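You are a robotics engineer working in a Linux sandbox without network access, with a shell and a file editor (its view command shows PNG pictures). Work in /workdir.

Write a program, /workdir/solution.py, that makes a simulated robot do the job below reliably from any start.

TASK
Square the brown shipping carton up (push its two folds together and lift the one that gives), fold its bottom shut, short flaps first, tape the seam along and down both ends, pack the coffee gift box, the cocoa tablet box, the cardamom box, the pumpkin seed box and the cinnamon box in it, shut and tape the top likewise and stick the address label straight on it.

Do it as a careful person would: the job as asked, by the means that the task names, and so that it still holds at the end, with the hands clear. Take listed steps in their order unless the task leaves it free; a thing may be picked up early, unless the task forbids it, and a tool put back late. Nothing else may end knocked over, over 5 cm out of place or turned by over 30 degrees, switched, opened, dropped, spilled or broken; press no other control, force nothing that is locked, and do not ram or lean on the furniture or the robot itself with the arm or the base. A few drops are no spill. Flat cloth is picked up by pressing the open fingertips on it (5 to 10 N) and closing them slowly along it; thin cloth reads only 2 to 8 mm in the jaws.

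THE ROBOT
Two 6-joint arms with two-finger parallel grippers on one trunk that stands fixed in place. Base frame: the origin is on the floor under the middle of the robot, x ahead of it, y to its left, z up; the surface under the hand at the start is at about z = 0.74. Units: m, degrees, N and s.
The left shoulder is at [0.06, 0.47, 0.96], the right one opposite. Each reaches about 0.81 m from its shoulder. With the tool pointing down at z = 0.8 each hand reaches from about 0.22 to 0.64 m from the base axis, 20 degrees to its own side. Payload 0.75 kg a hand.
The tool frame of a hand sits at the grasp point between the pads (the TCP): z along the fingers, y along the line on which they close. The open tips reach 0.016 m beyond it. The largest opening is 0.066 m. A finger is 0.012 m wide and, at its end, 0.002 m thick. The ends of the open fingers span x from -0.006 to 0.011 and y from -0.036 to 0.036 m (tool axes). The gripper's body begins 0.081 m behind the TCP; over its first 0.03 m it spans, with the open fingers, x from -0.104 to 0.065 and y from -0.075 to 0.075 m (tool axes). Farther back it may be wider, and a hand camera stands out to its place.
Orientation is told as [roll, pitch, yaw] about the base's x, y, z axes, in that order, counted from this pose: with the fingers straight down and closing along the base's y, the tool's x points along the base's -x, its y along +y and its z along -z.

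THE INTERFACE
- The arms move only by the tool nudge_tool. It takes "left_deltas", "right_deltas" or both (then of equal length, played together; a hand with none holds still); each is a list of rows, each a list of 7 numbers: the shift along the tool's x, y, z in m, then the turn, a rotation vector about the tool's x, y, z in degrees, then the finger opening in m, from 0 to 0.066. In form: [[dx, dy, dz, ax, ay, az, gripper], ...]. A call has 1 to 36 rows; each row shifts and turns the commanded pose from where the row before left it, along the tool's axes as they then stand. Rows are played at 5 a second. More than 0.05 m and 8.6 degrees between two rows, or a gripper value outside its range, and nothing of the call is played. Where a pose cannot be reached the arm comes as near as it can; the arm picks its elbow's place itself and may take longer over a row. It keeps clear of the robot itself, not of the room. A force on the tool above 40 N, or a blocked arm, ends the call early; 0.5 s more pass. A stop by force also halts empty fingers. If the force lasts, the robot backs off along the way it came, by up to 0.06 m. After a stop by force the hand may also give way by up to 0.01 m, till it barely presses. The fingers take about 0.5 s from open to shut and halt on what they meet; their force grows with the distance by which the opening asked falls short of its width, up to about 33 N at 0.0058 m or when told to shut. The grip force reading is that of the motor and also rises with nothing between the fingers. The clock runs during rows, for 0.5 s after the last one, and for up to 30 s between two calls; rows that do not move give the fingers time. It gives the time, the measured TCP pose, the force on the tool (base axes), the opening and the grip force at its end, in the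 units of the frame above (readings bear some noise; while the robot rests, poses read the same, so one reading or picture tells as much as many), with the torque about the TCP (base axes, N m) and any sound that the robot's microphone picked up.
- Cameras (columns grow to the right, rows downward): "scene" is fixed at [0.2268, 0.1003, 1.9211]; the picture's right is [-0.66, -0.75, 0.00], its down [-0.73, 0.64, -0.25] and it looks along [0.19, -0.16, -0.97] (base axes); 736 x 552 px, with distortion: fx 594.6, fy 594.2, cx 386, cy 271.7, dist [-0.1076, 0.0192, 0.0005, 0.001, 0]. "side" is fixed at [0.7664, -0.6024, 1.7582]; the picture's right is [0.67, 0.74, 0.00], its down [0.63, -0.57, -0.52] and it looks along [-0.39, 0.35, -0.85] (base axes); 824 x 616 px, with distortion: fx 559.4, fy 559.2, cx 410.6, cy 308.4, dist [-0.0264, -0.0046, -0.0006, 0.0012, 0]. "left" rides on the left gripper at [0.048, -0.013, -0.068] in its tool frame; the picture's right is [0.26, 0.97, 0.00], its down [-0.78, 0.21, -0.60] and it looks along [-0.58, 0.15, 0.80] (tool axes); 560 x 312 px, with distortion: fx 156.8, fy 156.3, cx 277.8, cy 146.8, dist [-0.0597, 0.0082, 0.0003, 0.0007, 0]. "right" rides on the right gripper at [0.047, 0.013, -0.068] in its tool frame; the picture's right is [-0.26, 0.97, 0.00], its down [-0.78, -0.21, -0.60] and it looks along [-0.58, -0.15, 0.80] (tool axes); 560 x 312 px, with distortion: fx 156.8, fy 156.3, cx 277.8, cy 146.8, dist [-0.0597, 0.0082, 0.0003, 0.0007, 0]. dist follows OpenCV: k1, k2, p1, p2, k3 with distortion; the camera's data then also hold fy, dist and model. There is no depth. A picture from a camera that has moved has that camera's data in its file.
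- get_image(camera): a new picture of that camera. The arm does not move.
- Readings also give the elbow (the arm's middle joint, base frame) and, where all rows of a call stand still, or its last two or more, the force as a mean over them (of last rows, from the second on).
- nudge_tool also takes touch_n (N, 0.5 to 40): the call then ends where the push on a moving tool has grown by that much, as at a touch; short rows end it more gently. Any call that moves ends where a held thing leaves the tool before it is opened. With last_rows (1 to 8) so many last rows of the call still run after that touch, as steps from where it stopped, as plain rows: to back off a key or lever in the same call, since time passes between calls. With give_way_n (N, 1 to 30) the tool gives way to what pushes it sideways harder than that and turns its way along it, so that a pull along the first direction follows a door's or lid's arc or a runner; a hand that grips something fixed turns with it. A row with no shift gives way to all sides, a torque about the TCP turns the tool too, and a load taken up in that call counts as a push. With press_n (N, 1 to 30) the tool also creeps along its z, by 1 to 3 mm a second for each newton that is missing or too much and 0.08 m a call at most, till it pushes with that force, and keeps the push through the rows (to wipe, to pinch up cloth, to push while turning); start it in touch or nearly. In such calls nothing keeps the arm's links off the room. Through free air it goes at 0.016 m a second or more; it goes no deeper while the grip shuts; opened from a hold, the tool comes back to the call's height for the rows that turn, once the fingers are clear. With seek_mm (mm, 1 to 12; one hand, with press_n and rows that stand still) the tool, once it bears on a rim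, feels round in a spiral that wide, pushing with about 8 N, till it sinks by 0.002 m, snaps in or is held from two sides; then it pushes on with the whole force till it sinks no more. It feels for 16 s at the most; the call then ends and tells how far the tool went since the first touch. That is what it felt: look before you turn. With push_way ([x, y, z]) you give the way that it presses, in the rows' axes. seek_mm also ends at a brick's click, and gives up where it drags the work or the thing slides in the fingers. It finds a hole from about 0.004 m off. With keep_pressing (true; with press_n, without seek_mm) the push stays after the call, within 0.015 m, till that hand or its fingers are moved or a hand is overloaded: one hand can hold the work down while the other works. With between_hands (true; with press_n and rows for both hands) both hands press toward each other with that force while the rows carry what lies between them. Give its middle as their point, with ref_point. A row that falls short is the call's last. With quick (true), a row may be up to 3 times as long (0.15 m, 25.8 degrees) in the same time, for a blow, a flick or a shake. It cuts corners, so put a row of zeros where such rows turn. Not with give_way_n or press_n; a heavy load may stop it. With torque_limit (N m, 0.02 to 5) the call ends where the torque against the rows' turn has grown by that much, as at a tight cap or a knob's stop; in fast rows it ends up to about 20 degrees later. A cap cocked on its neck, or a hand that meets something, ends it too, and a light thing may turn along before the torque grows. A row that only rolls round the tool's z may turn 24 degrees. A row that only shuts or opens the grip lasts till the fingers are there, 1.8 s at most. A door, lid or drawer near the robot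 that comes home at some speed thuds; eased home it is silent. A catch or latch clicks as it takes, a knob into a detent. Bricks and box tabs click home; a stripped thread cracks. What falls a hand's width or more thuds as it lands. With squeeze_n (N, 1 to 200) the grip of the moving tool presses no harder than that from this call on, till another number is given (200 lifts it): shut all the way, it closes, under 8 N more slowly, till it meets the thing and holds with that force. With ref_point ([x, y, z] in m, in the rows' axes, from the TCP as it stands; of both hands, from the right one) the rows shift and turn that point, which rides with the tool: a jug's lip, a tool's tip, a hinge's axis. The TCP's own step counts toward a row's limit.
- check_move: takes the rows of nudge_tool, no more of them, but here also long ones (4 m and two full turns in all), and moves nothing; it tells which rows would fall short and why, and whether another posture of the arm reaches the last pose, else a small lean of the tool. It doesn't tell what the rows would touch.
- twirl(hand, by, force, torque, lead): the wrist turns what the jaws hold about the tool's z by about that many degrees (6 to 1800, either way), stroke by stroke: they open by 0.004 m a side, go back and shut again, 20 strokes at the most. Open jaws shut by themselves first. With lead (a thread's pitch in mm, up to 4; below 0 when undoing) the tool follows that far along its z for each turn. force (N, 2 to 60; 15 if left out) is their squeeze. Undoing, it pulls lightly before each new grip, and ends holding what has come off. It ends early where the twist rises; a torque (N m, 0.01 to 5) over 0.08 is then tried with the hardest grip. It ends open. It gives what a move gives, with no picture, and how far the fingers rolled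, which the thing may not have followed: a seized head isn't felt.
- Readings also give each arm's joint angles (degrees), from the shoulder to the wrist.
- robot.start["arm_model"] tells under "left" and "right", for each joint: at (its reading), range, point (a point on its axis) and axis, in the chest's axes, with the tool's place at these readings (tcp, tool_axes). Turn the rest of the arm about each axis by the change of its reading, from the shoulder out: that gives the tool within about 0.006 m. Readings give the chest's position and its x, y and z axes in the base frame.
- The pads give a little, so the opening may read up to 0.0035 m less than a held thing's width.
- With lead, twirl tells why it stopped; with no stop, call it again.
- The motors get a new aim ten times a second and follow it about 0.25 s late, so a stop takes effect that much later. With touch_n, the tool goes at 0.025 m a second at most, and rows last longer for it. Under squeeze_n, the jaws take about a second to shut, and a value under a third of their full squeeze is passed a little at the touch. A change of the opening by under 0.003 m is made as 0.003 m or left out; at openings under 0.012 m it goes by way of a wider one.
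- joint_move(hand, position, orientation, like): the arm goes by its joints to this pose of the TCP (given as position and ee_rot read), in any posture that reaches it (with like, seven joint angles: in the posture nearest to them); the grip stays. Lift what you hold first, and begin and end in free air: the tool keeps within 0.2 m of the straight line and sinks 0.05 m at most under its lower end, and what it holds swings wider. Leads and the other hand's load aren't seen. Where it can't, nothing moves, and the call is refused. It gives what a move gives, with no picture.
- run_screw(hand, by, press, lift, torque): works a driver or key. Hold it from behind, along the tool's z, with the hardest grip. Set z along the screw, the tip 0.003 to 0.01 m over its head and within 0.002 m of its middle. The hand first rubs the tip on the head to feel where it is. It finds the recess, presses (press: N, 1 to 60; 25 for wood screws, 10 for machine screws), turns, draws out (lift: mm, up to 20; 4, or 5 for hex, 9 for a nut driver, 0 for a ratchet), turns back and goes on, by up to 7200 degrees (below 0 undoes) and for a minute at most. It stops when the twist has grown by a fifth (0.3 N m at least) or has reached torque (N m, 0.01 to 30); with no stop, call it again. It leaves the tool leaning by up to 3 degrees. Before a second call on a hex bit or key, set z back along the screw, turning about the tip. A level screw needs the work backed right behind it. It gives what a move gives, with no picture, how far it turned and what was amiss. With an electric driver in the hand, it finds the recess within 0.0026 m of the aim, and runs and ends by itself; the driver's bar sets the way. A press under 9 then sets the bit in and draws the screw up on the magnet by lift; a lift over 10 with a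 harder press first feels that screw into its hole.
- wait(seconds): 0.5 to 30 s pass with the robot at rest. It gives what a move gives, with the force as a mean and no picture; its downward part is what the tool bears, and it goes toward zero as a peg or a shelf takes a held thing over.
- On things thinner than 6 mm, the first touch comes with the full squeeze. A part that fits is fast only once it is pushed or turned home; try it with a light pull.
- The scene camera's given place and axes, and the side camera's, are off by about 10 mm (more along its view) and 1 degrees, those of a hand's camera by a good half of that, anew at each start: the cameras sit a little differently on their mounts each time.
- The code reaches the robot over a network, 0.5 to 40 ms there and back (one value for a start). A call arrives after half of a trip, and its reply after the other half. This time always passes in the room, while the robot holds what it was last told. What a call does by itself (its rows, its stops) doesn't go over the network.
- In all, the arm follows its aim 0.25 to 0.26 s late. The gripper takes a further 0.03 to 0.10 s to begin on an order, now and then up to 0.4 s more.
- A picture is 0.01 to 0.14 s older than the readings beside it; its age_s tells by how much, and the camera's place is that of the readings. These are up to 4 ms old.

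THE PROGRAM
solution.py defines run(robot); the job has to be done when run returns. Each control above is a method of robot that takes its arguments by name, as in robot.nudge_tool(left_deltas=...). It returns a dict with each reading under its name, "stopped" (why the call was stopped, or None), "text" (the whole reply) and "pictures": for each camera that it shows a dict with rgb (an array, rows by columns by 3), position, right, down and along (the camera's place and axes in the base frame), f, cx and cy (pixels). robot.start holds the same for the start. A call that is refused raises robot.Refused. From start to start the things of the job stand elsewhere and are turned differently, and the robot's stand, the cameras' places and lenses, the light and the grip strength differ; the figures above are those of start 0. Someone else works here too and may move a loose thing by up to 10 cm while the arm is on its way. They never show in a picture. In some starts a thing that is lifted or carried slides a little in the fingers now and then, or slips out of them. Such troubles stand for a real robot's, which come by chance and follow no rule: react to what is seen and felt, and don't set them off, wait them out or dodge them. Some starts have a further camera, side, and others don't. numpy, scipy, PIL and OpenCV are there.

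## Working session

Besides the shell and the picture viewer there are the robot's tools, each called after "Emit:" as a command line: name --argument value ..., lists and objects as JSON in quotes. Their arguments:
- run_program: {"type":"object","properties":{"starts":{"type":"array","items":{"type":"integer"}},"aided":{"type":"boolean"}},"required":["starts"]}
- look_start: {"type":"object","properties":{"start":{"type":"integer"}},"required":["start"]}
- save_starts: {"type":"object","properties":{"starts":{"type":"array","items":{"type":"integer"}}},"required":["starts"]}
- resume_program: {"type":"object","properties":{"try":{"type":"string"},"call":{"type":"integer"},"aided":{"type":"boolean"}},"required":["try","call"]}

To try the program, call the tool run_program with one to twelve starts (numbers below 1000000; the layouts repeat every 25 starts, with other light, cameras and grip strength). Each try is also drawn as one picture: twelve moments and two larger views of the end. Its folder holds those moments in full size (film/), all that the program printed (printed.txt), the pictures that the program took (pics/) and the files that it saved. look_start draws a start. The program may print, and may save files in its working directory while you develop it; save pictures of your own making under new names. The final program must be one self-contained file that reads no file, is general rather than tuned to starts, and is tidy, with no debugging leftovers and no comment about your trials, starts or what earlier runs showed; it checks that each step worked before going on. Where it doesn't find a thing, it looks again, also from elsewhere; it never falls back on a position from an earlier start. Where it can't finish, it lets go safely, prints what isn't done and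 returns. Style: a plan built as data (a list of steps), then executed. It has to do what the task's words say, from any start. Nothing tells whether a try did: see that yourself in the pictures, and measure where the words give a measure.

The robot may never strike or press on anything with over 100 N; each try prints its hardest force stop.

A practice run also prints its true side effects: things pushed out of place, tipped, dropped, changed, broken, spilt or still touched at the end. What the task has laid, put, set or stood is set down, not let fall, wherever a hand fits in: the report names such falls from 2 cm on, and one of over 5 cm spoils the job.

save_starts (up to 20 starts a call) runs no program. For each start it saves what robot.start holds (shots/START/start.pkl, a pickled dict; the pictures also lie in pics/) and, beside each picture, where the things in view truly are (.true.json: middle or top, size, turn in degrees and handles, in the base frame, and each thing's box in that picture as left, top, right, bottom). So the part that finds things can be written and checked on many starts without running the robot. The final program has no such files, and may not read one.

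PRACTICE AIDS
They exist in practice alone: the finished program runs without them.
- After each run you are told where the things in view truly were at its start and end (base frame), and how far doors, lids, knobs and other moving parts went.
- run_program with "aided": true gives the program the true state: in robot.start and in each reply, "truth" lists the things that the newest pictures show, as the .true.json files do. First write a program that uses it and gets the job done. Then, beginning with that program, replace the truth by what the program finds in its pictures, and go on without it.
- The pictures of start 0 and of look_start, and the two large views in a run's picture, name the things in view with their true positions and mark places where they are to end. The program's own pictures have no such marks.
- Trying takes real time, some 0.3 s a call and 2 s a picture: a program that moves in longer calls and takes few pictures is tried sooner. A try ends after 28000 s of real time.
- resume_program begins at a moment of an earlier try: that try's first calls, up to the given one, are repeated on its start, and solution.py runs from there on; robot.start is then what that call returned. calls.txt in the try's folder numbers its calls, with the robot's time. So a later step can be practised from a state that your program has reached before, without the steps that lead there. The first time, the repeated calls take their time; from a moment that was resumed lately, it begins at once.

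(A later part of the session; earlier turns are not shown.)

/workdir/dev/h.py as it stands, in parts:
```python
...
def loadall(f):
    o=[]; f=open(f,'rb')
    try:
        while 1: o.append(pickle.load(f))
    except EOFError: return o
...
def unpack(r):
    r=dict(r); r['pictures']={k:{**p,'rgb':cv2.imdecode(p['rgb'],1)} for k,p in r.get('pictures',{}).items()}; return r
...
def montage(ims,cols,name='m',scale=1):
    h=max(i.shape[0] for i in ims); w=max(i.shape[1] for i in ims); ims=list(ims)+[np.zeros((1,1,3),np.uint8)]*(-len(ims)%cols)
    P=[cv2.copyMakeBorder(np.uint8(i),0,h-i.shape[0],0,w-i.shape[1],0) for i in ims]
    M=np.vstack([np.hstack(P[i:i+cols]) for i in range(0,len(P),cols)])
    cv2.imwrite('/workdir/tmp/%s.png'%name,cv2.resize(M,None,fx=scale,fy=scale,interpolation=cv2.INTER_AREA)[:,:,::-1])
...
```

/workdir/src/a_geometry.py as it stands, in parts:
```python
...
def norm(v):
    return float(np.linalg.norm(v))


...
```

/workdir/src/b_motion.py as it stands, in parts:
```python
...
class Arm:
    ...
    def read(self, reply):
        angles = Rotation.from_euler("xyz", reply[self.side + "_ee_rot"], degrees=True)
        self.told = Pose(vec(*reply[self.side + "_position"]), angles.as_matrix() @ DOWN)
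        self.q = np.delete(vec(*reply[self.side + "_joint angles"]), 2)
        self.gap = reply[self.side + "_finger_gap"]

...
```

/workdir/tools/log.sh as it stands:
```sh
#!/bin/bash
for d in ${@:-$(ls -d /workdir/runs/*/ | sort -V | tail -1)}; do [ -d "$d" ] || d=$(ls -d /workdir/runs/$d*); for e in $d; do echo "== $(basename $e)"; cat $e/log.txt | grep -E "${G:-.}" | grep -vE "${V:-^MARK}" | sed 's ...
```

Emit:
run_program --starts '[4,24,22,5,7,13]' --aided true

```text
start 4: the program ran to its end; ended at 819 s after 357 calls; force stops 0; side effects: enc carton right top is still touched; enc gun is still touched; enc carton back top is still touched; enc carton front top is still touched; picture: runs/089_start4/film.png
truly, at the start (base frame, m): coffee gift box middle [0.336, 0.305, 0.76], turned -80.0 degrees; brown shipping carton inside top [0.326, 0.098, 0.828], turned -66.0 degrees; cocoa tablet box middle [0.325, 0.413, 0.758], turned -176.0 degrees; cardamom box middle [0.34, 0.523, 0.755], turned 69.0 degrees; pumpkin seed box middle [0.53, -0.422, 0.756], turned -112.0 degrees; cinnamon box middle [0.395, -0.424, 0.754], turned -87.0 degrees; address label middle [0.6, 0.354, 0.815], turned -110.0 degrees; brown shipping carton left top flap middle [0.435, 0.185, 0.749], turned to 0.0 degrees (shut 90.0, open 0.0); brown shipping carton left wall middle [0.353, 0.148, 0.749], turned to 2.0 degrees (shut 90.0, open 0.0); brown shipping carton front top flap middle [0.453, 0.154, 0.742], turned to 0.0 degrees (shut 90.0, open 0.0); brown shipping carton left bottom flap middle [0.271, 0.112, 0.749], turned to 0.0 degrees (shut 90.0, open 0.0); brown shipping carton back bottom flap middle [0.35, -0.077, 0.752], turned to 0.0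 degrees (shut 90.0, open 0.0); brown shipping carton right bottom flap middle [0.367, -0.108, 0.745], turned to -0.0 degrees (shut 90.0, open 0.0); brown shipping carton front bottom flap middle [0.281, 0.078, 0.742], turned to 0.0 degrees (shut 90.0, open 0.0); brown shipping carton back wall middle [0.436, -0.039, 0.752], turned to 178.0 degrees (shut 90.0, open 0.0); label feeder middle [0.624, 0.345, 0.777], turned -110.0 degrees
truly, at the end (base frame, m): brown shipping carton middle [0.422, -0.042, 0.792], turned 177.0 degrees; coffee gift box middle [0.486, -0.011, 0.767], turned 87.0 degrees; brown shipping carton inside top [0.427, 0.045, 0.749], turned 177.0 degrees; cocoa tablet box middle [0.372, -0.004, 0.765], turned -93.0 degrees; cardamom box middle [0.387, 0.089, 0.764], turned 88.0 degrees; pumpkin seed box middle [0.486, 0.085, 0.765], turned -93.0 degrees; cinnamon box middle [0.487, 0.073, 0.794], turned 88.0 degrees; address label middle [0.6, 0.354, 0.815], turned -110.0 degrees; brown shipping carton right top flap middle [0.351, 0.047, 0.834], turned to 97.7 degrees (shut 90.0, open 0.0); red tape gun middle [0.616, -0.11, 1.043], turned -17.0 degrees; brown shipping carton front top flap middle [0.421, -0.052, 0.885], turned to -11.8 degrees (shut 90.0, open 0.0); brown shipping carton right wall middle [0.308, 0.051, 0.793], turned to 92.0 degrees (shut 90.0, open 0.0); brown shipping carton right bottom flap middle [0.351, 0.048, 0.746], turned to 89.7 degrees (shut 90.0, open 0.0); brown shipping carton back top flap middle [0.435, 0.087, 0.851], turned to 82.0 degrees (shut 90.0, open 0.0); brown shipping carton front bottom flap middle [0.424, 0.001, 0.742], turned to 89.8 degrees (shut 90.0, open 0.0); brown shipping carton left top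 flap middle [0.509, 0.04, 0.841], turned to 89.6 degrees (shut 90.0, open 0.0)
truly, parts that move: brown shipping carton left top flap turns from 90 (shut) to 0 (open) degrees: 0 at the start, -1.4 to 110.9 on the way, 89.6 at the end; brown shipping carton left wall turns from 90 (shut) to 0 (open) degrees: 2 at the start, 2 to 135 on the way, 92 at the end; brown shipping carton front top flap turns from 90 (shut) to 0 (open) degrees: 0 at the start, -11.8 to 3.4 on the way, -11.8 at the end; brown shipping carton left bottom flap turns from 90 (shut) to 0 (open) degrees: 0 at the start, -1 to 172 on the way, 89.7 at the end; brown shipping carton back bottom flap turns from 90 (shut) to 0 (open) degrees: 0 at the start, -7.8 to 90.4 on the way, 89.9 at the end; brown shipping carton right bottom flap turns from 90 (shut) to 0 (open) degrees: -0 at the start, -1.3 to 172 on the way, 89.7 at the end; brown shipping carton front bottom flap turns from 90 (shut) to 0 (open) degrees: 0 at the start, -0.9 to 90.3 on the way, 89.8 at the end; brown shipping carton back wall turns from 90 (shut) to 0 (open) degrees: 178 at the start, 45 to 178 on the way, 88 at the end

start 24: the program ran to its end; ended at 358 s after 168 calls; force stops 0; side effects: enc carton back bottom is still touched; enc gun is still touched; picture: runs/089_start24/film.png
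truly, at the start (base frame, m): brown shipping carton middle [0.47, 0.165, 0.742], turned -90.0 degrees; coffee gift box middle [0.361, 0.523, 0.76], turned 86.0 degrees; brown shipping carton inside top [0.425, 0.165, 0.828], turned -90.0 degrees; cocoa tablet box middle [0.346, 0.417, 0.758], turned 104.0 degrees; cardamom box middle [0.471, 0.377, 0.755], turned 26.0 degrees; pumpkin seed box middle [0.446, -0.381, 0.756], turned -139.0 degrees; cinnamon box middle [0.549, -0.369, 0.754], turned -143.0 degrees; address label middle [0.58, 0.41, 0.815], turned -90.0 degrees; brown shipping carton back bottom flap middle [0.376, -0.005, 0.752], turned to 0.0 degrees (shut 90.0, open 0.0); brown shipping carton back wall middle [0.47, -0.005, 0.752], turned to 178.0 degrees (shut 90.0, open 0.0); brown shipping carton left bottom flap middle [0.38, 0.2, 0.749], turned to 0.0 degrees (shut 90.0, open 0.0); brown shipping carton front bottom flap middle [0.376, 0.165, 0.742], turned to 0.0 degrees (shut 90.0, open 0.0); brown shipping carton back top flap middle [0.564, -0.005, 0.752], turned to 0.0 degrees (shut 90.0, open 0.0); red tape gun middle [0.479, -0.228, 0.769], turned 5.0 degrees; brown shipping carton left wall middle [0.47, 0.2, 0.749], turned to 2.0 degrees (shut 90.0, open 0.0); label feeder middle [0.606, 0.41, 0.777], turned -90.0 degrees
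truly, at the end (base frame, m): brown shipping carton middle [0.407, -0.1, 0.876], turned -21.0 degrees; coffee gift box middle [0.361, 0.523, 0.76], turned 86.0 degrees; brown shipping carton inside top [0.437, -0.019, 0.921], turned -21.0 degrees; cocoa tablet box middle [0.346, 0.417, 0.758], turned 104.0 degrees; cardamom box middle [0.471, 0.377, 0.755], turned 26.0 degrees; pumpkin seed box middle [0.446, -0.381, 0.756], turned -139.0 degrees; cinnamon box middle [0.536, -0.382, 0.754], turned -122.0 degrees; address label middle [0.58, 0.41, 0.815], turned -90.0 degrees; brown shipping carton back bottom flap middle [0.447, 0.024, 0.927], turned to 90.3 degrees (shut 90.0, open 0.0); brown shipping carton back wall middle [0.462, 0.064, 0.876], turned to 88.0 degrees (shut 90.0, open 0.0); red tape gun middle [0.307, 0.033, 1.034], turned -18.0 degrees; brown shipping carton left bottom flap middle [0.362, 0.011, 0.922], turned to 92.0 degrees (shut 90.0, open 0.0); brown shipping carton front bottom flap middle [0.422, -0.06, 0.927], turned to 90.3 degrees (shut 90.0, open 0.0); brown shipping carton right bottom flap middle [0.508, -0.047, 0.922], turned to 91.9 degrees (shut 90.0, open 0.0); brown shipping carton left wall middle [0.321, 0.025, 0.876], turned to 92.0 degrees (shut 90.0, open 0.0); brown shipping carton back top flap middle [0.462, 0.064, 0.783], turned to 0.1 degrees (shut 90.0, open 0.0)
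truly, parts that move: brown shipping carton back bottom flap turns from 90 (shut) to 0 (open) degrees: 0 at the start, -7.3 to 90.4 on the way, 90.3 at the end; brown shipping carton back wall turns from 90 (shut) to 0 (open) degrees: 178 at the start, 45 to 178 on the way, 88 at the end; brown shipping carton left bottom flap turns from 90 (shut) to 0 (open) degrees: 0 at the start, -1.3 to 172 on the way, 92 at the end; brown shipping carton front bottom flap turns from 90 (shut) to 0 (open) degrees: 0 at the start, -1.5 to 90.3 on the way, 90.3 at the end; brown shipping carton back top flap turns from 90 (shut) to 0 (open) degrees: 0 at the start, -2.4 to 1.3 on the way, 0.1 at the end; brown shipping carton left wall turns from 90 (shut) to 0 (open) degrees: 2 at the start, 2 to 135 on the way, 92 at the end; brown shipping carton left top flap turns from 90 (shut) to 0 (open) degrees: 0 at the start, -1.2 to 0 on the way, -1.1 at the end; brown shipping carton front top flap turns from 90 (shut) to 0 (open) degrees: 0 at the start, -0.4 to 3.5 on the way, 1.6 at the end

start 22: the program ran to its end; ended at 346 s after 165 calls; force stops 0; side effects: enc carton back bottom is still touched; enc gun is still touched; picture: runs/089_start22/film.png
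truly, at the start (base frame, m): coffee gift box middle [0.415, 0.305, 0.76], turned -90.0 degrees; brown shipping carton inside top [0.439, 0.142, 0.828], turned -93.0 degrees; cocoa tablet box middle [0.412, 0.396, 0.758], turned 133.0 degrees; cardamom box middle [0.419, 0.507, 0.755], turned -29.0 degrees; pumpkin seed box middle [0.523, -0.485, 0.756], turned -141.0 degrees; cinnamon box middle [0.602, -0.386, 0.754], turned -100.0 degrees; address label middle [0.568, 0.369, 0.815], turned -81.0 degrees; brown shipping carton back bottom flap middle [0.382, -0.025, 0.752], turned to 0.0 degrees (shut 90.0, open 0.0); brown shipping carton right bottom flap middle [0.384, -0.06, 0.745], turned to -0.0 degrees (shut 90.0, open 0.0); brown shipping carton back wall middle [0.475, -0.03, 0.752], turned to 178.0 degrees (shut 90.0, open 0.0); brown shipping carton right wall middle [0.474, -0.065, 0.745], turned to 2.0 degrees (shut 90.0, open 0.0); brown shipping carton front bottom flap middle [0.39, 0.145, 0.742], turned to 0.0 degrees (shut 90.0, open 0.0); brown shipping carton back top flap middle [0.569, -0.034, 0.752], turned to 0.0 degrees (shut 90.0, open 0.0); brown shipping carton right top flap middle [0.563, -0.069, 0.745], turned to -0.0 degrees (shut 90.0, open 0.0); brown shipping carton left bottom flap middle [0.395, 0.179, 0.749], turned to 0.0 degrees (shut 90.0, open 0.0); label feeder middle [0.594, 0.373, 0.777], turned -81.0 degrees
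truly, at the end (base frame, m): brown shipping carton middle [0.288, -0.076, 0.876], turned -24.0 degrees; coffee gift box middle [0.411, 0.323, 0.76], turned -77.0 degrees; cocoa tablet box middle [0.411, 0.397, 0.758], turned 131.0 degrees; cardamom box middle [0.419, 0.507, 0.755], turned -29.0 degrees; pumpkin seed box middle [0.523, -0.485, 0.756], turned -141.0 degrees; cinnamon box middle [0.602, -0.386, 0.754], turned -100.0 degrees; address label middle [0.568, 0.369, 0.815], turned -81.0 degrees; brown shipping carton right bottom flap middle [0.399, -0.03, 0.922], turned to 91.9 degrees (shut 90.0, open 0.0); brown shipping carton back bottom flap middle [0.348, 0.04, 0.927], turned to 90.3 degrees (shut 90.0, open 0.0); red tape gun middle [0.299, 0.008, 1.061], turned -18.0 degrees; brown shipping carton back wall middle [0.365, 0.079, 0.876], turned to 92.3 degrees (shut 90.0, open 0.0); brown shipping carton right wall middle [0.438, -0.049, 0.876], turned to 87.7 degrees (shut 90.0, open 0.0); brown shipping carton front bottom flap middle [0.306, -0.037, 0.927], turned to 90.3 degrees (shut 90.0, open 0.0); brown shipping carton left bottom flap middle [0.254, 0.033, 0.922], turned to 92.1 degrees (shut 90.0, open 0.0); brown shipping carton back top flap middle [0.365, 0.079, 0.783], turned to 0.9 degrees (shut 90.0, open 0.0); brown shipping carton right top flap middle [0.437, -0.049, 0.786], turned to 1.0 degrees (shut 90.0, open 0.0)
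truly, parts that move: brown shipping carton back bottom flap turns from 90 (shut) to 0 (open) degrees: 0 at the start, -8.5 to 90.3 on the way, 90.3 at the end; brown shipping carton right bottom flap turns from 90 (shut) to 0 (open) degrees: -0 at the start, -0.6 to 171.9 on the way, 91.9 at the end; brown shipping carton back wall turns from 90 (shut) to 0 (open) degrees: 178 at the start, 45 to 178 on the way, 92.3 at the end; brown shipping carton right wall turns from 90 (shut) to 0 (open) degrees: 2 at the start, 2 to 135 on the way, 87.7 at the end; brown shipping carton front bottom flap turns from 90 (shut) to 0 (open) degrees: 0 at the start, -1.5 to 90.3 on the way, 90.3 at the end; brown shipping carton back top flap turns from 90 (shut) to 0 (open) degrees: 0 at the start, -1 to 1.2 on the way, 0.9 at the end; brown shipping carton right top flap turns from 90 (shut) to 0 (open) degrees: -0 at the start, -0 to 1.9 on the way, 1 at the end; brown shipping carton left bottom flap turns from 90 (shut) to 0 (open) degrees: 0 at the start, -0.5 to 172 on the way, 92.1 at the end

start 5: the program ran to its end; ended at 337 s after 160 calls; force stops 0; side effects: enc carton back bottom is still touched; enc gun is still touched; picture: runs/089_start5/film.png
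truly, at the start (base frame, m): brown shipping carton middle [0.498, 0.154, 0.742], turned -87.0 degrees; coffee gift box middle [0.571, 0.541, 0.76], turned -14.0 degrees; brown shipping carton inside top [0.454, 0.152, 0.828], turned -87.0 degrees; cocoa tablet box middle [0.489, 0.349, 0.758], turned 142.0 degrees; cardamom box middle [0.39, 0.556, 0.755], turned 162.0 degrees; pumpkin seed box middle [0.459, -0.443, 0.756], turned 77.0 degrees; cinnamon box middle [0.622, -0.407, 0.754], turned 111.0 degrees; address label middle [0.63, 0.41, 0.815], turned -90.0 degrees; brown shipping carton back bottom flap middle [0.412, -0.02, 0.752], turned to 0.0 degrees (shut 90.0, open 0.0); brown shipping carton back wall middle [0.506, -0.016, 0.752], turned to 178.0 degrees (shut 90.0, open 0.0); brown shipping carton front bottom flap middle [0.404, 0.15, 0.742], turned to 0.0 degrees (shut 90.0, open 0.0); brown shipping carton left bottom flap middle [0.407, 0.185, 0.749], turned to 0.0 degrees (shut 90.0, open 0.0); brown shipping carton back top flap middle [0.599, -0.012, 0.752], turned to 0.0 degrees (shut 90.0, open 0.0); red tape gun middle [0.529, -0.228, 0.769], turned 5.0 degrees; brown shipping carton left wall middle [0.497, 0.189, 0.749], turned to 2.0 degrees (shut 90.0, open 0.0); brown shipping carton left top flap middle [0.587, 0.193, 0.749], turned to 0.0 degrees (shut 90.0, open 0.0)
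truly, at the end (base frame, m): brown shipping carton middle [0.331, -0.087, 0.876], turned -20.0 degrees; coffee gift box middle [0.571, 0.541, 0.76], turned -14.0 degrees; brown shipping carton inside top [0.361, -0.006, 0.921], turned -20.0 degrees; cocoa tablet box middle [0.489, 0.349, 0.758], turned 142.0 degrees; cardamom box middle [0.39, 0.556, 0.755], turned 162.0 degrees; pumpkin seed box middle [0.459, -0.443, 0.756], turned 77.0 degrees; cinnamon box middle [0.622, -0.407, 0.754], turned 111.0 degrees; address label middle [0.63, 0.41, 0.815], turned -90.0 degrees; brown shipping carton back bottom flap middle [0.383, 0.033, 0.927], turned to 90.3 degrees (shut 90.0, open 0.0); brown shipping carton back wall middle [0.398, 0.074, 0.876], turned to 92.3 degrees (shut 90.0, open 0.0); brown shipping carton right bottom flap middle [0.438, -0.033, 0.922], turned to 91.7 degrees (shut 90.0, open 0.0); red tape gun middle [0.322, 0.006, 1.053], turned -18.0 degrees; brown shipping carton right wall middle [0.478, -0.049, 0.876], turned to 87.7 degrees (shut 90.0, open 0.0); brown shipping carton front bottom flap middle [0.346, -0.046, 0.928], turned to 88.2 degrees (shut 90.0, open 0.0); brown shipping carton left bottom flap middle [0.29, 0.02, 0.922], turned to 91.7 degrees (shut 90.0, open 0.0); brown shipping carton back top flap middle [0.397, 0.073, 0.783], turned to 0.6 degrees (shut 90.0, open 0.0)
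truly, parts that move: brown shipping carton back bottom flap turns from 90 (shut) to 0 (open) degrees: 0 at the start, -4.3 to 90.4 on the way, 90.3 at the end; brown shipping carton back wall turns from 90 (shut) to 0 (open) degrees: 178 at the start, 45 to 178 on the way, 92.3 at the end; brown shipping carton front bottom flap turns from 90 (shut) to 0 (open) degrees: 0 at the start, -1.3 to 90.3 on the way, 88.2 at the end; brown shipping carton left bottom flap turns from 90 (shut) to 0 (open) degrees: 0 at the start, -2.2 to 172 on the way, 91.7 at the end; brown shipping carton back top flap turns from 90 (shut) to 0 (open) degrees: 0 at the start, 0 to 0.6 on the way, 0.6 at the end; brown shipping carton left wall turns from 90 (shut) to 0 (open) degrees: 2 at the start, 2 to 135 on the way, 92.1 at the end; brown shipping carton left top flap turns from 90 (shut) to 0 (open) degrees: 0 at the start, -1 to 0 on the way, -0.9 at the end; brown shipping carton front top flap turns from 90 (shut) to 0 (open) degrees: 0 at the start, 0 to 4.3 on the way, 2.2 at the end

start 7: the program ran to its end; ended at 12 s after 5 calls; force stops 1, the hardest at 40 N; side effects: none; picture: runs/089_start7/film.png
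truly, at the start (base frame, m): coffee gift box middle [0.415, 0.403, 0.76], turned 98.0 degrees; brown shipping carton inside top [0.475, -0.035, 0.828], turned -90.0 degrees; cocoa tablet box middle [0.387, 0.152, 0.758], turned -13.0 degrees; cardamom box middle [0.532, 0.147, 0.755], turned -8.0 degrees; pumpkin seed box middle [0.389, -0.602, 0.756], turned -172.0 degrees; cinnamon box middle [0.543, -0.609, 0.754], turned -14.0 degrees; address label middle [0.63, 0.21, 0.815], turned -90.0 degrees; brown shipping carton left bottom flap middle [0.43, 0.0, 0.749], turned to 0.0 degrees (shut 90.0, open 0.0); brown shipping carton back bottom flap middle [0.426, -0.205, 0.752], turned to 0.0 degrees (shut 90.0, open 0.0); brown shipping carton front bottom flap middle [0.426, -0.035, 0.742], turned to 0.0 degrees (shut 90.0, open 0.0); brown shipping carton right bottom flap middle [0.43, -0.24, 0.745], turned to -0.0 degrees (shut 90.0, open 0.0); brown shipping carton left wall middle [0.52, 0.0, 0.749], turned to 2.0 degrees (shut 90.0, open 0.0); brown shipping carton back wall middle [0.52, -0.205, 0.752], turned to 178.0 degrees (shut 90.0, open 0.0); brown shipping carton right wall middle [0.52, -0.24, 0.745], turned to 2.0 degrees (shut 90.0, open 0.0)
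truly, at the end (base frame, m): coffee gift box middle [0.415, 0.403, 0.76], turned 98.0 degrees; brown shipping carton inside top [0.475, -0.035, 0.828], turned -90.0 degrees; cocoa tablet box middle [0.387, 0.152, 0.758], turned -13.0 degrees; cardamom box middle [0.532, 0.147, 0.755], turned -8.0 degrees; pumpkin seed box middle [0.389, -0.602, 0.756], turned -172.0 degrees; cinnamon box middle [0.543, -0.609, 0.754], turned -14.0 degrees; address label middle [0.63, 0.21, 0.815], turned -90.0 degrees
truly, parts that move: brown shipping carton left bottom flap turns from 90 (shut) to 0 (open) degrees: 0 at the start, 0 to 0 on the way, 0 at the end; brown shipping carton back bottom flap turns from 90 (shut) to 0 (open) degrees: 0 at the start, 0 to 0 on the way, 0 at the end; brown shipping carton front bottom flap turns from 90 (shut) to 0 (open) degrees: 0 at the start, 0 to 0 on the way, 0 at the end; brown shipping carton right bottom flap turns from 90 (shut) to 0 (open) degrees: -0 at the start, -0 to -0 on the way, -0 at the end; brown shipping carton left wall turns from 90 (shut) to 0 (open) degrees: 2 at the start, 2 to 2 on the way, 2 at the end; brown shipping carton back wall turns from 90 (shut) to 0 (open) degrees: 178 at the start, 178 to 178 on the way, 178 at the end; brown shipping carton right wall turns from 90 (shut) to 0 (open) degrees: 2 at the start, 2 to 2 on the way, 2 at the end

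start 13: the program ran to its end; ended at 470 s after 212 calls; force stops 0; side effects: enc carton front bottom is still touched; picture: runs/089_start13/film.png
truly, at the start (base frame, m): coffee gift box middle [0.339, 0.268, 0.76], turned 8.0 degrees; brown shipping carton inside top [0.388, -0.015, 0.828], turned -109.0 degrees; cocoa tablet box middle [0.626, 0.339, 0.758], turned -89.0 degrees; cardamom box middle [0.311, 0.385, 0.755], turned -66.0 degrees; pumpkin seed box middle [0.418, -0.528, 0.756], turned -98.0 degrees; cinnamon box middle [0.363, -0.645, 0.754], turned -11.0 degrees; address label middle [0.499, 0.223, 0.815], turned -98.0 degrees; brown shipping carton back bottom flap middle [0.286, -0.16, 0.752], turned to 0.0 degrees (shut 90.0, open 0.0); brown shipping carton left bottom flap middle [0.356, 0.033, 0.749], turned to 0.0 degrees (shut 90.0, open 0.0); brown shipping carton back wall middle [0.375, -0.19, 0.752], turned to 178.0 degrees (shut 90.0, open 0.0); brown shipping carton front bottom flap middle [0.341, 0.001, 0.742], turned to 0.0 degrees (shut 90.0, open 0.0); brown shipping carton right wall middle [0.364, -0.224, 0.745], turned to 2.0 degrees (shut 90.0, open 0.0); brown shipping carton left wall middle [0.441, 0.004, 0.749], turned to 2.0 degrees (shut 90.0, open 0.0); brown shipping carton back top flap middle [0.464, -0.221, 0.752], turned to 0.0 degrees (shut 90.0, open 0.0); brown shipping carton right top flap middle [0.449, -0.253, 0.745], turned to -0.0 degrees (shut 90.0, open 0.0); label feeder middle [0.525, 0.219, 0.777], turned -98.0 degrees
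truly, at the end (base frame, m): brown shipping carton middle [0.264, -0.101, 0.842], turned 158.0 degrees; coffee gift box middle [0.339, 0.268, 0.76], turned 8.0 degrees; brown shipping carton inside top [0.279, -0.013, 0.802], turned 158.0 degrees; cocoa tablet box middle [0.626, 0.339, 0.758], turned -89.0 degrees; cardamom box middle [0.311, 0.385, 0.755], turned -66.0 degrees; pumpkin seed box middle [0.418, -0.528, 0.756], turned -98.0 degrees; cinnamon box middle [0.363, -0.645, 0.754], turned -11.0 degrees; address label middle [0.499, 0.223, 0.815], turned -98.0 degrees; brown shipping carton front top flap middle [0.304, -0.116, 0.926], turned to 1.1 degrees (shut 90.0, open 0.0); brown shipping carton back top flap middle [0.374, 0.041, 0.923], turned to 0.9 degrees (shut 90.0, open 0.0); brown shipping carton right top flap middle [0.237, 0.004, 0.976], turned to 0.8 degrees (shut 90.0, open 0.0); brown shipping carton back wall middle [0.335, 0.058, 0.839], turned to 88.0 degrees (shut 90.0, open 0.0); brown shipping carton right wall middle [0.199, 0.02, 0.896], turned to 92.0 degrees (shut 90.0, open 0.0); brown shipping carton left top flap middle [0.438, -0.078, 0.866], turned to 0.3 degrees (shut 90.0, open 0.0); red tape gun middle [0.502, -0.351, 0.769], turned -3.0 degrees; label feeder middle [0.525, 0.219, 0.777], turned -98.0 degrees
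truly, parts that move: brown shipping carton back bottom flap turns from 90 (shut) to 0 (open) degrees: 0 at the start, -9.1 to 90.4 on the way, 90.1 at the end; brown shipping carton left bottom flap turns from 90 (shut) to 0 (open) degrees: 0 at the start, -2.4 to 172 on the way, 89.9 at the end; brown shipping carton back wall turns from 90 (shut) to 0 (open) degrees: 178 at the start, 45 to 178 on the way, 88 at the end; brown shipping carton front bottom flap turns from 90 (shut) to 0 (open) degrees: 0 at the start, -1.5 to 90.3 on the way, 90.2 at the end; brown shipping carton right wall turns from 90 (shut) to 0 (open) degrees: 2 at the start, 2 to 135 on the way, 92 at the end; brown shipping carton left wall turns from 90 (shut) to 0 (open) degrees: 2 at the start, 2 to 135 on the way, 92 at the end; brown shipping carton back top flap turns from 90 (shut) to 0 (open) degrees: 0 at the start, -2.1 to 1.1 on the way, 0.9 at the end; brown shipping carton right top flap turns from 90 (shut) to 0 (open) degrees: -0 at the start, -0 to 3.7 on the way, 0.8 at the end
```

```bash
cd /workdir && python tools/brief.py 089 9
```

```text
== 089_start4
   taped 1.0
  @ tape2 354
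      over 340 tape [379 -264] 349 err [4 -1] -0.0 match 0.79 0.97
     shut 345 roller in hand [182 29 0] turn [-0.1 -0.6 -0.6] gap 0.0217 lag [-2 0 1] [28 31 105 -1 45 -140]
     rolled 347 roller in hand [178 28 2] turn [-0.1 -0.3 -0.3] gap 0.0217 lag [-1 0 3] [-12 27 124 89 92 -172]
     up 349 roller in hand [178 27 3] turn [-0.1 -0.7 -0.8] gap 0.0217 lag [0 0 1] [-12 16 124 89 92 -160]
     high 351 roller in hand [176 30 0] turn [-0.1 -0.6 -0. ] gap 0.0217 lag [-1 1 -2] [20 0 65 2 26 -1]
     low 354 roller in hand [176 28 1] turn [-0.1 -0.4 -0.5] gap 0.0217 lag [0 -3 -5] [20 0 118 1 -28 0]
     done 0s 354 th=92 c [432 46 793] yaw=-2.9 tilt=1 fb=90 rb=90 bt=82 ft=-12 lt=90 rt=98 lag [6 -5 18] [0 -3 -5]
      seen 357 [420 -1] [163 88 90 90 90 90] err [-12 -47] yaw -14.4 th -3.9 match 0.07
     TROUBLE 357 tape2 the carton is not where it was
     at 357 th=92 c [432 46 793] yaw=-2.9 tilt=1 fb=90 rb=90 bt=82 ft=-12 lt=90 rt=98 lag [6 -5 18] [0 0 1]
    | last trouble
== 089_start5
  @ tape1 138
      150 want [-100 70] 76 true [-133 6 62] al 68 ax [-1 -3] lag [-9 -5 0] slid [-2 -1] -0.0 fl 90 88 rips 1
      151 want [-85 70] 76 true [-132 6 63] al 63 ax [-2 -3] lag [-9 -5 -1] slid [-2 -2] 0.0 fl 90 88 rips 1
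      152 want [-85 70] 76 true [-133 7 63] al 62 ax [-1 -4] lag [-8 -4 8] slid [-2 -1] -0.0 fl 90 88 rips 1
      153 want [-85 70] 76 true [-136 6 53] al 62 ax [-1 -3] lag [-9 -3 2] slid [-2 -1] -0.0 fl 90 88 rips 2
     SND 157 snap
      157 want [-40 70] 66 true [-139 1 26] al 60 ax [-1 -2] lag [-13 -3 -7] slid [64 1] 0.2 fl 90 88 rips 2
      158 want [20 70] 52 true [-122 3 70] al 34 ax [-2 -2] lag [-11 -2 3] slid [71 0] -0.4 fl 90 88 rips 4
      159 want [70 70] 40 true [-55 2 72] al 27 ax [-1 -2] lag [-4 -1 7] slid [71 0] -0.4 fl 90 88 rips 5
      seen 160 [416 -29] [159 93 90 90 90 90] err [56 -20] yaw -0.3 th 4.9 match 0.24
     TROUBLE 160 tape1 the carton is not where it was
     at 160 th=88 c [360 -8 876] yaw=159.4 bb=90 fb=88 lb=92 rb=92 lag [4 -4 21] [3 -2 7]
    | last trouble
== 089_start7
   survey:STOP 5 row 3 (left hand):  40 N 
  @ survey 0
     STOP 5 stopped in row 3 (left hand): the force on the tool passed its limit at 40 N (the readings
     TROUBLE 5 survey an arm was stopped on its way: stopped in row 3 (left hand): the force on the tool passed its limit at 40 N (the readings are from after the stop); 
     at 5 STALE th=2 o [520 -35 742] yaw=-0.0 lag [0 0 0] [-1 1 0]
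    | last trouble
== 089_start13
   taped 1.0; flip2:REACH 204; flip2:REACH 205; flip2:REACH 207
  @ flip2 196
      202 th=92 o [350 -108 971] yaw=-16.5 tilt=88 bb=90 fb=90 rb=90 lag [9 10 -10] [2 -5 -1]
     rolled 203 | [342 53 878] lag [13 9 5] F [7 12 10] | [265 -108 878] lag [-1 -3 5] F [-6 -15 12]
      203 th=92 c [311 -31 838] yaw=-22.7 tilt=22 bb=90 fb=90 rb=90 lag [13 9 5] [-1 -3 5]
     REACH 204
     down 204 | [344 55 838] lag [15 11 9] F [-1 16 10] | [266 -106 850] lag [0 -1 21] F [-10 -18 19]
      204 th=92 c [316 -30 838] yaw=-23.6 tilt=20 bb=90 fb=90 lb=90 rb=90 lag [15 11 9] [0 -1 21]
     REACH 205
     REACH 207
      seen 212 [325 -36] [158 89 -1 -1 -8 -1] err [23 -12] yaw 0.8 th -3.4 match 0.43 0.12 0.28
     TROUBLE 212 flip2 the carton does not look as it should
     at 212 th=92 c [302 -24 841] yaw=-22.8 tilt=27 lag [-2 1 -2] [-6 0 0]
    | last trouble
== 089_start22
  @ tape1 145
      155 want [-121 70] 78 true [-132 5 64] al 76 ax [0 -2] lag [-9 -1 -8] slid [-2 2] -0.2 fl 90 90 rips 0
      156 want [-100 70] 76 true [-134 2 64] al 69 ax [0 -4] lag [-12 -5 2] slid [-2 2] -0.2 fl 90 90 rips 1
      157 want [-85 70] 76 true [-133 2 64] al 64 ax [0 -4] lag [-13 -5 2] slid [-2 2] -0.2 fl 90 90 rips 1
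      158 want [-85 70] 76 true [-132 2 64] al 64 ax [0 -5] lag [-11 -7 10] slid [-2 2] -0.2 fl 90 90 rips 1
     SND 159 snap
      162 want [-40 70] 66 true [-136 5 35] al 68 ax [-2 -3] lag [-13 -2 -8] slid [89 -2] -1.3 fl 90 90 rips 2
      163 want [20 70] 52 true [-128 7 62] al 42 ax [-3 -2] lag [-15 0 -2] slid [99 -4] -3.1 fl 90 90 rips 4
      164 want [70 70] 40 true [-58 6 69] al 34 ax [-4 -2] lag [-3 0 6] slid [99 -4] -3.2 fl 90 90 rips 6
      seen 165 [396 -34] [156 89 90 90 90 90] err [66 -33] yaw 0.4 th 1.8 match 0.29
     TROUBLE 165 tape1 the carton is not where it was
     at 165 th=88 c [330 -1 876] yaw=155.3 bb=90 fb=90 lb=92 rb=92 lag [3 -3 25] [3 -1 6]
    | last trouble
== 089_start24
  @ tape1 135
      160 want [139 38] 30 true [139 0 26] al 33 ax [-1 1] lag [9 -1 -2] slid [-3 -1] 0.2 fl 90 90 rips 12
      161 want [139 16] 30 true [139 1 8] al 33 ax [-1 0] lag [8 -1 3] slid [-3 -1] 0.2 fl 90 90 rips 13
      162 want [139 16] 30 true [140 1 6] al 34 ax [-1 0] lag [11 -1 2] slid [-3 -1] 0.2 fl 90 90 rips 13
      163 want [139 18] 32 true [139 1 1] al 36 ax [-1 1] lag [5 -1 -10] slid [-3 -1] 0.2 fl 90 90 rips 13
      164 want [139 18] 40 true [141 2 2] al 44 ax [-1 1] lag [4 0 -8] slid [-3 -1] 0.2 fl 90 90 rips 13
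      165 want [139 18] 48 true [140 3 4] al 51 ax [-1 1] lag [3 1 -8] slid [-3 -1] 0.2 fl 90 90 rips 13
      166 want [139 18] 56 true [141 1 4] al 59 ax [-1 1] lag [4 1 -7] slid [-3 -1] 0.2 fl 90 90 rips 13
      167 want [139 18] 64 true [144 4 11] al 67 ax [-1 0] lag [7 0 -1] slid [-3 -1] 0.2 fl 90 90 rips 13
      168 want [139 18] 72 true [151 3 15] al 76 ax [-1 0] lag [9 0 4] slid [-3 -1] 0.2 fl 90 90 rips 13
     TROUBLE 168 tape1 the tape has not been cut
     at 168 th=92 c [430 -24 876] yaw=158.7 bb=90 fb=90 lb=92 rb=92 lag [6 -2 23] [-8 3 4]
    | last trouble
```

```bash
cd /workdir && for r in 089_start5 089_start22; do V=xx G='^ *[0-9]+ want|SND|^measured|^tips' W=120 tools/log.sh $r | head -9; done;  V=xx G='^ *[0-9]+ want|SND|^measured|^tips' W=120 tools/log.sh 089_start24 | head -18; V=xx G='^ *[0-9]+ want|SND|^measured|^tips' W=120 tools/log.sh 089_start13; sed -n '/MARK.*towork/,/MARK.*gun2/p' runs/089_start4/log.txt | sed 's/  */ /g'
```

```text
== 089_start5
tips [3 -10 5]
measured [180 31 -10] ['0.32', '0.54'] 143 roller in hand [176 29 -7] turn [0.5 2.9 -0.3] gap 0.0218 lag [-1 0 0] [21 31
 146 want [-139 8] 84 true [-140 6 3] al 80 ax [0 -1] lag [-11 -6 -12] slid [-2 -1] -0.0 fl 90 88 rips 0
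 147 want [-139 46] 82 true [-136 10 40] al 79 ax [0 -2] lag [-10 -4 -13] slid [-2 -1] -0.0 fl 90 88 rips 2
 148 want [-134 63] 80 true [-137 10 60] al 79 ax [-1 -2] lag [-7 -1 -12] slid [-2 -1] -0.0 fl 90 88 rips 0
 149 want [-121 70] 78 true [-132 8 62] al 76 ax [-1 -2] lag [-8 -2 -9] slid [-2 -1] -0.0 fl 90 88 rips 0
 150 want [-100 70] 76 true [-133 6 62] al 68 ax [-1 -3] lag [-9 -5 0] slid [-2 -1] -0.0 fl 90 88 rips 1
 151 want [-85 70] 76 true [-132 6 63] al 63 ax [-2 -3] lag [-9 -5 -1] slid [-2 -2] 0.0 fl 90 88 rips 1
== 089_start22
tips [4 -7 8]
measured [177 33 -8] ['0.59', '0.56'] 150 roller in hand [175 29 -5] turn [0.5 2.5 -0.8] gap 0.0218 lag [-1 1 1] [20 30 
 152 want [-139 8] 84 true [-138 1 2] al 82 ax [1 -1] lag [-14 -5 -12] slid [-2 2] -0.2 fl 90 90 rips 0
 153 want [-139 46] 82 true [-137 5 37] al 80 ax [1 -2] lag [-13 -3 -16] slid [-2 2] -0.2 fl 90 90 rips 1
 154 want [-134 63] 80 true [-136 7 61] al 79 ax [0 -2] lag [-7 -1 -11] slid [-2 2] -0.2 fl 90 90 rips 0
 155 want [-121 70] 78 true [-132 5 64] al 76 ax [0 -2] lag [-9 -1 -8] slid [-2 2] -0.2 fl 90 90 rips 0
 156 want [-100 70] 76 true [-134 2 64] al 69 ax [0 -4] lag [-12 -5 2] slid [-2 2] -0.2 fl 90 90 rips 1
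 157 want [-85 70] 76 true [-133 2 64] al 64 ax [0 -4] lag [-13 -5 2] slid [-2 2] -0.2 fl 90 90 rips 1
== 089_start24
tips [5 -7 7]
measured [193 29 2] ['0.24', '0.53'] 139 roller in hand [181 32 1] turn [-0.1 -0.7 -0.1] gap 0.0217 lag [0 1 0] [23 33 6
 141 want [-139 8] 84 true [-137 4 9] al 81 ax [0 0] lag [-12 -2 -13] slid [-2 -2] -0.2 fl 90 90 rips 1
 142 want [-139 46] 82 true [-138 5 45] al 79 ax [0 0] lag [-12 -2 -14] slid [-2 -2] -0.2 fl 90 90 rips 3
 143 want [-134 63] 80 true [-130 8 67] al 80 ax [-1 -1] lag [-5 1 -12] slid [-2 -2] -0.2 fl 90 90 rips 0
 144 want [-121 70] 78 true [-101 10 72] al 83 ax [-1 -1] lag [-3 3 -5] slid [-2 -2] -0.2 fl 90 90 rips 0
 145 want [-100 70] 76 true [-86 6 71] al 79 ax [-1 -2] lag [-3 0 6] slid [-2 -1] -0.2 fl 90 90 rips 1
 146 want [-85 70] 76 true [-68 5 71] al 79 ax [-1 -2] lag [-2 -1 8] slid [-2 -1] -0.2 fl 90 90 rips 2
 147 want [-85 70] 76 true [-68 4 71] al 79 ax [-1 -2] lag [-1 -1 12] slid [-2 -1] -0.2 fl 90 90 rips 2
 151 want [-40 70] 66 true [-20 4 71] al 70 ax [-1 -2] lag [-2 -2 15] slid [-2 -1] -0.1 fl 90 90 rips 5
 152 want [20 70] 52 true [33 4 71] al 54 ax [-1 -2] lag [-1 -2 13] slid [-2 -1] -0.1 fl 90 90 rips 7
 153 want [70 70] 40 true [79 2 71] al 41 ax [-1 -1] lag [-1 -1 12] slid [-2 -1] -0.1 fl 90 90 rips 10
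 155 want [100 70] 34 true [107 2 71] al 34 ax [-1 -1] lag [-1 -2 10] slid [-3 -1] 0.2 fl 90 90 rips 11
 156 want [120 70] 33 true [148 -3 45] al 41 ax [1 1] lag [0 -1 1] slid [-3 -1] 0.2 fl 90 90 rips 11
 157 want [139 66] 32 true [163 1 48] al 38 ax [0 1] lag [0 -1 -2] slid [-3 -1] 0.2 fl 90 90 rips 11
 158 want [143 50] 30 true [163 2 38] al 35 ax [0 1] lag [1 0 0] slid [-3 -1] 0.2 fl 90 90 rips 11
 159 want [139 38] 30 true [139 0 31] al 32 ax [0 1] lag [4 -1 1] slid [-3 -1] 0.2 fl 90 90 rips 11
== 089_start13
tips [7 -5 6]
measured [179 33 2] ['0.46', '0.66'] 142 roller in hand [176 31 2] turn [0.2 0.9 -0.2] gap 0.0218 lag [1 0 0] [22 32 62 
 146 want [-139 8] 84 true [-139 1 5] al 80 ax [1 0] lag [-12 -4 -9] slid [-1 -1] 0.3 fl 90 90 rips 0
 147 want [-139 46] 82 true [-139 2 40] al 78 ax [1 0] lag [-11 -2 -12] slid [-1 -1] 0.3 fl 90 90 rips 2
 148 want [-134 63] 80 true [-132 4 63] al 79 ax [0 -1] lag [-6 0 -8] slid [-1 -1] 0.3 fl 90 90 rips 0
 149 want [-121 70] 78 true [-130 5 66] al 75 ax [-1 -1] lag [-7 -1 -4] slid [-1 -1] 0.3 fl 90 90 rips 0
 150 want [-100 70] 76 true [-92 -3 70] al 77 ax [0 0] lag [-1 -2 12] slid [-1 -1] 0.3 fl 90 90 rips 1
 151 want [-85 70] 76 true [-77 -3 70] al 77 ax [0 -1] lag [-2 -3 14] slid [-1 -1] 0.3 fl 90 90 rips 2
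 155 want [-40 70] 66 true [-26 -1 70] al 69 ax [0 -1] lag [-1 -1 17] slid [-1 -2] 0.4 fl 90 90 rips 4
 156 want [20 70] 52 true [31 1 70] al 54 ax [1 -1] lag [-1 0 16] slid [-1 -2] 0.4 fl 90 90 rips 7
 157 want [70 70] 40 true [74 0 71] al 41 ax [1 -1] lag [-2 -1 15] slid [-1 -2] 0.4 fl 90 90 rips 9
 159 want [100 70] 34 true [105 -2 70] al 34 ax [0 -1] lag [-2 0 14] slid [-2 0] -0.4 fl 90 90 rips 11
 160 want [120 70] 33 true [124 -3 70] al 33 ax [0 -1] lag [-2 0 11] slid [-2 0] -0.4 fl 90 90 rips 11
 161 want [139 66] 32 true [153 -5 53] al 36 ax [0 1] lag [-2 -1 0] slid [-2 0] -0.4 fl 90 90 rips 11
 162 want [143 50] 30 true [150 -1 47] al 32 ax [-1 1] lag [-1 0 4] slid [-2 0] -0.4 fl 90 90 rips 11
 163 want [139 38] 30 true [139 -2 37] al 31 ax [-1 0] lag [10 0 6] slid [-2 0] -0.4 fl 90 90 rips 12
 164 want [139 16] 30 true [139 -3 14] al 31 ax [-1 0] lag [9 -1 7] slid [-2 0] -0.4 fl 90 90 rips 13
 165 want [139 18] 32 true [139 -2 10] al 33 ax [-1 1] lag [4 0 -6] slid [-2 0] -0.4 fl 90 90 rips 13
 166 want [139 18] 40 true [140 -3 11] al 41 ax [-1 1] lag [3 1 -4] slid [-2 0] -0.4 fl 90 90 rips 13
 167 want [139 18] 48 true [137 -2 12] al 49 ax [-1 1] lag [2 1 -5] slid [-2 0] -0.4 fl 90 90 rips 13
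SND 168 snap
 168 want [139 18] 56 true [141 -2 11] al 57 ax [-1 1] lag [3 1 -4] slid [-2 0] -0.4 fl 90 90 rips 13
MARK 297 towork
 seen 310 [420 -27] [158 88 1 0 0 2] err [-2 2] yaw 0.2 th -4.1 match 0.91 0.88 0.89
done 1s 310 th=92 c [422 -29 792] yaw=-22.0 tilt=0 lag [-3 0 2] [-2 1 -3]
MARK 310 shorts2
both 315 th=92 c [422 -30 792] yaw=-22.7 tilt=0 bb=90 rb=90 lt=97 rt=80 lag [ 3 -4 11] [2 0 6]
 right tips [-17 12 -10] lag [-2 1 6] slid [-3 -2] -0.8
wedge 316 th=92 c [415 -32 792] yaw=-22.9 tilt=0 bb=90 fb=90 lb=90 rb=90 lt=111 rt=103 lag [ 1 -4 7] [5 1 6]
 right tips [ -4 1 -35] lag [-4 3 6] slid [ 2 -6] -1.0
left out 317 th=92 c [415 -32 792] yaw=-22.6 tilt=0 bb=90 fb=90 lb=90 ft=-3 lt=111 rt=103 lag [ 0 -3 -1] [5 1 6]
 right tips [ -3 1 -35] lag [-4 3 6] slid [ 2 -6] -0.7
trap 319 th=92 c [414 -33 792] yaw=-22.4 tilt=0 bb=90 fb=90 lb=90 bt=59 ft=-3 lt=111 rt=103 lag [ 6 -1 12] [4 0 6]
narrow 320 th=92 c [414 -33 792] yaw=-22.5 tilt=0 bb=90 fb=90 lb=90 bt=59 ft=-3 lt=89 rt=87 lag [ 6 -1 11] [3 0 6]
right out 322 th=92 c [410 -40 792] yaw=-24.2 tilt=0 bb=90 rb=90 bt=82 lt=90 rt=89 lag [ 2 -6 14] [ 0 -3 -9]
done 0s 322 th=92 c [410 -40 792] yaw=-24.2 tilt=0 bb=90 rb=90 bt=82 lt=90 rt=89 lag [ 2 -6 14] [ 0 -3 -9]
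MARK 322 longs2
long 327 th=92 c [432 40 792] yaw=-1.2 tilt=0 fb=90 rb=90 bt=76 lt=89 rt=88 lag [ 1 -2 5] [-2 0 2]
tips [ 7 -4 -7]
done 0s 332 th=92 c [433 47 793] yaw=-3.4 tilt=1 bb=90 fb=90 rb=90 bt=81 ft=-12 lt=90 rt=96 lag [ 7 -4 19] [-1 -1 -3]
MARK 332 gun2
```

View /workdir/runs/089_start7/film.png

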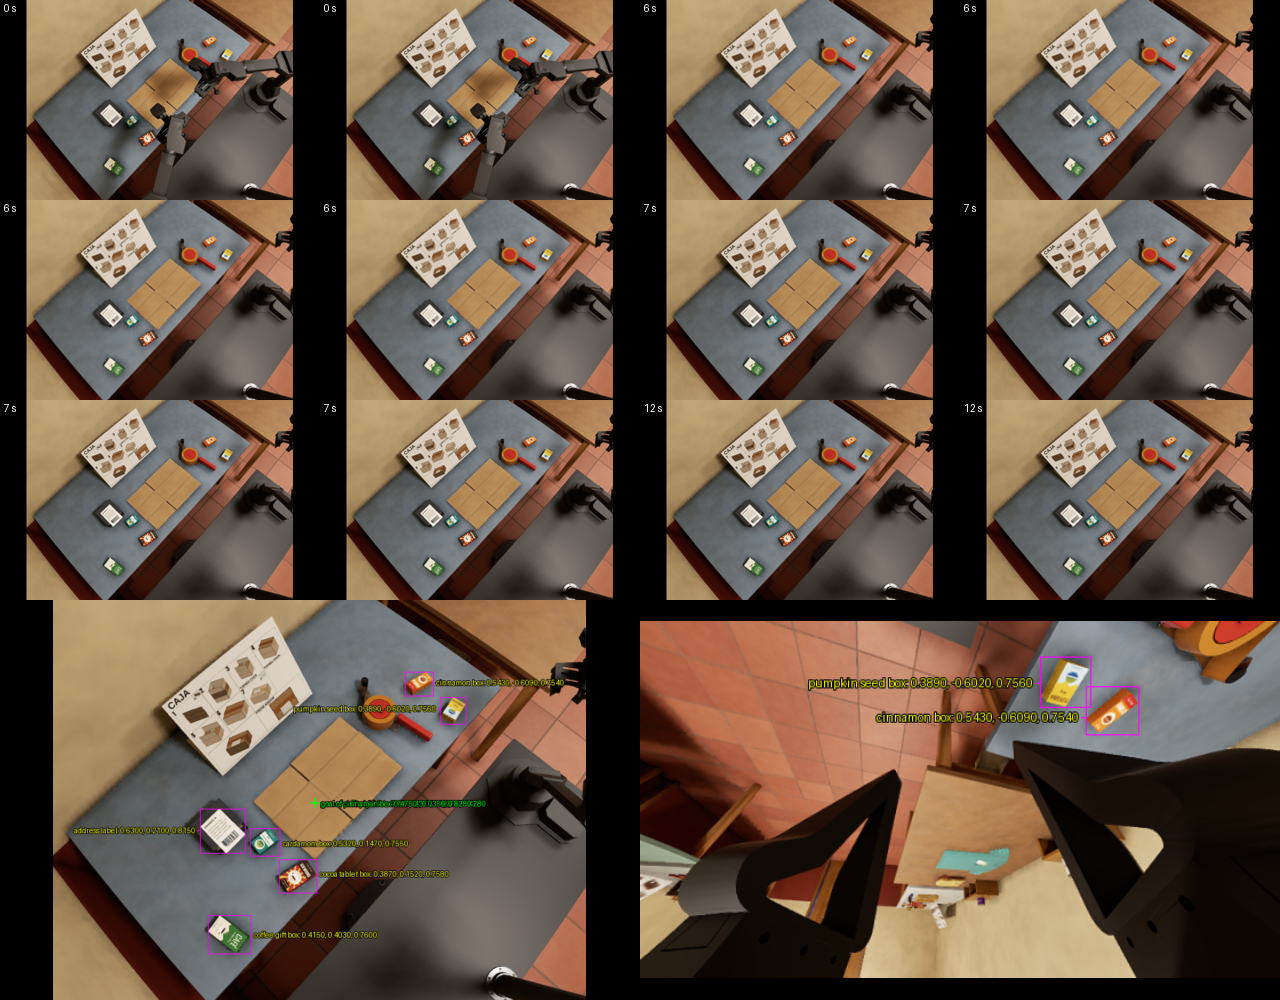

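```bash
cd /workdir && python -c "
exec(open('dev/h.py').read())
R={n:(k,r) for n,k,r in loadall('runs/089_start7/replies.pkl')}
for n in range(1,6):
    k,r=R[n]; print(n,k,r.get('left_position'),r.get('left_joint angles'),r.get('left_contact_force'),r.get('left_elbow'),r.get('stopped'))
print(R[5][1]['text'][:300])
print({k:np.round(p['position'],2) for k,p in R[0][1]['pictures'].items()})
"; cat runs/089_start7/calls.txt | cut -c1-200
```

```text
1 nudge_tool [0.1659, 0.6203, 1.0842] [-56.5, -39.8, 0.0, 119.8, 1.6, 90.1, -1.5] [5.3, 4.1, 6.9] [-0.021, 0.3481, 1.2291] None
2 joint_move [0.1642, 0.6203, 1.085] [-55.6, -40.2, 0.0, 119.8, 0.3, 90.0, -0.8] [2.8, 6.0, 6.1] [-0.0239, 0.3481, 1.228] None
3 joint_move [0.1641, 0.6201, 1.085] [-55.6, -40.3, 0.0, 119.9, 0.3, 90.0, -0.8] [2.1, 6.6, 5.3] [-0.0241, 0.348, 1.2272] None
4 get_image None None None None None
5 nudge_tool [0.194, 0.6124, 1.089] [-49.8, -37.1, 0.0, 117.4, 3.0, 90.2, 9.4] [4.7, -0.9, 2.1] [-0.0259, 0.368, 1.235] stopped in row 3 (left hand): the force on the tool passed its limit at 40 N (the readings are from after the stop); the commanded pose is now the measured one
time_s: 12.1
left_position: [0.194, 0.6124, 1.089]
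left_ee_rot: [-4.6, -8.9, 59.3]
left_contact_force: [4.7, -0.9, 2.1]
left_ft_torque: [0.45, 0.01, -0.03]
left_finger_gap: 0.066
left_grip_force: 0.1
left_joint angles: [-49.8, -37.1, 0.0, 117.4, 3.0, 90.2, 9.4]
left_elbow: [-0.0259, 0.368, 1.235]
ri
{'scene': array([0.21, 0.18, 1.88]), 'right': array([ 0.26, -0.17,  1.15]), 'left': array([0.23, 0.06, 1.12]), 'side': array([ 0.07, -0.76,  1.62])}
1 5.9 s nudge_tool
2 6.7 s joint_move
3 7.4 s joint_move
4 7.4 s get_image
5 12.1 s nudge_tool
```

```bash
cd /workdir && python -c "
exec(open('dev/h.py').read())
R={n:(k,r) for n,k,r in loadall('runs/089_start7/replies.pkl')}
P=unpack(R[0][1])['pictures']
montage([P['side']['rgb']],1)
for run in ['089_start4','089_start24','089_start22','089_start5','089_start13']:
    R={n:(k,r) for n,k,r in loadall('runs/%s/replies.pkl'%run)}
    print(run,[(n,np.round(norm(r['left_contact_force'])),np.round(norm(r['right_contact_force']))) for n,(k,r) in R.items() if r and n<32 and 'left_position' in r and max(norm(r['left_contact_force']),norm(r['right_contact_force']))>14])
"
```

```text
089_start4 [(9, np.float64(20.0), np.float64(3.0)), (13, np.float64(21.0), np.float64(3.0)), (22, np.float64(2.0), np.float64(22.0)), (26, np.float64(3.0), np.float64(25.0))]
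089_start24 [(9, np.float64(22.0), np.float64(2.0)), (13, np.float64(23.0), np.float64(2.0)), (22, np.float64(2.0), np.float64(21.0)), (26, np.float64(2.0), np.float64(22.0))]
089_start22 [(9, np.float64(19.0), np.float64(3.0)), (13, np.float64(21.0), np.float64(3.0)), (22, np.float64(2.0), np.float64(21.0)), (26, np.float64(3.0), np.float64(24.0))]
089_start5 [(5, np.float64(14.0), np.float64(4.0)), (9, np.float64(19.0), np.float64(3.0)), (13, np.float64(15.0), np.float64(3.0)), (22, np.float64(3.0), np.float64(19.0)), (26, np.float64(2.0), np.float64(22.0))]
089_start13 [(9, np.float64(21.0), np.float64(1.0)), (13, np.float64(20.0), np.float64(2.0)), (22, np.float64(3.0), np.float64(19.0)), (26, np.float64(2.0), np.float64(24.0))]
```

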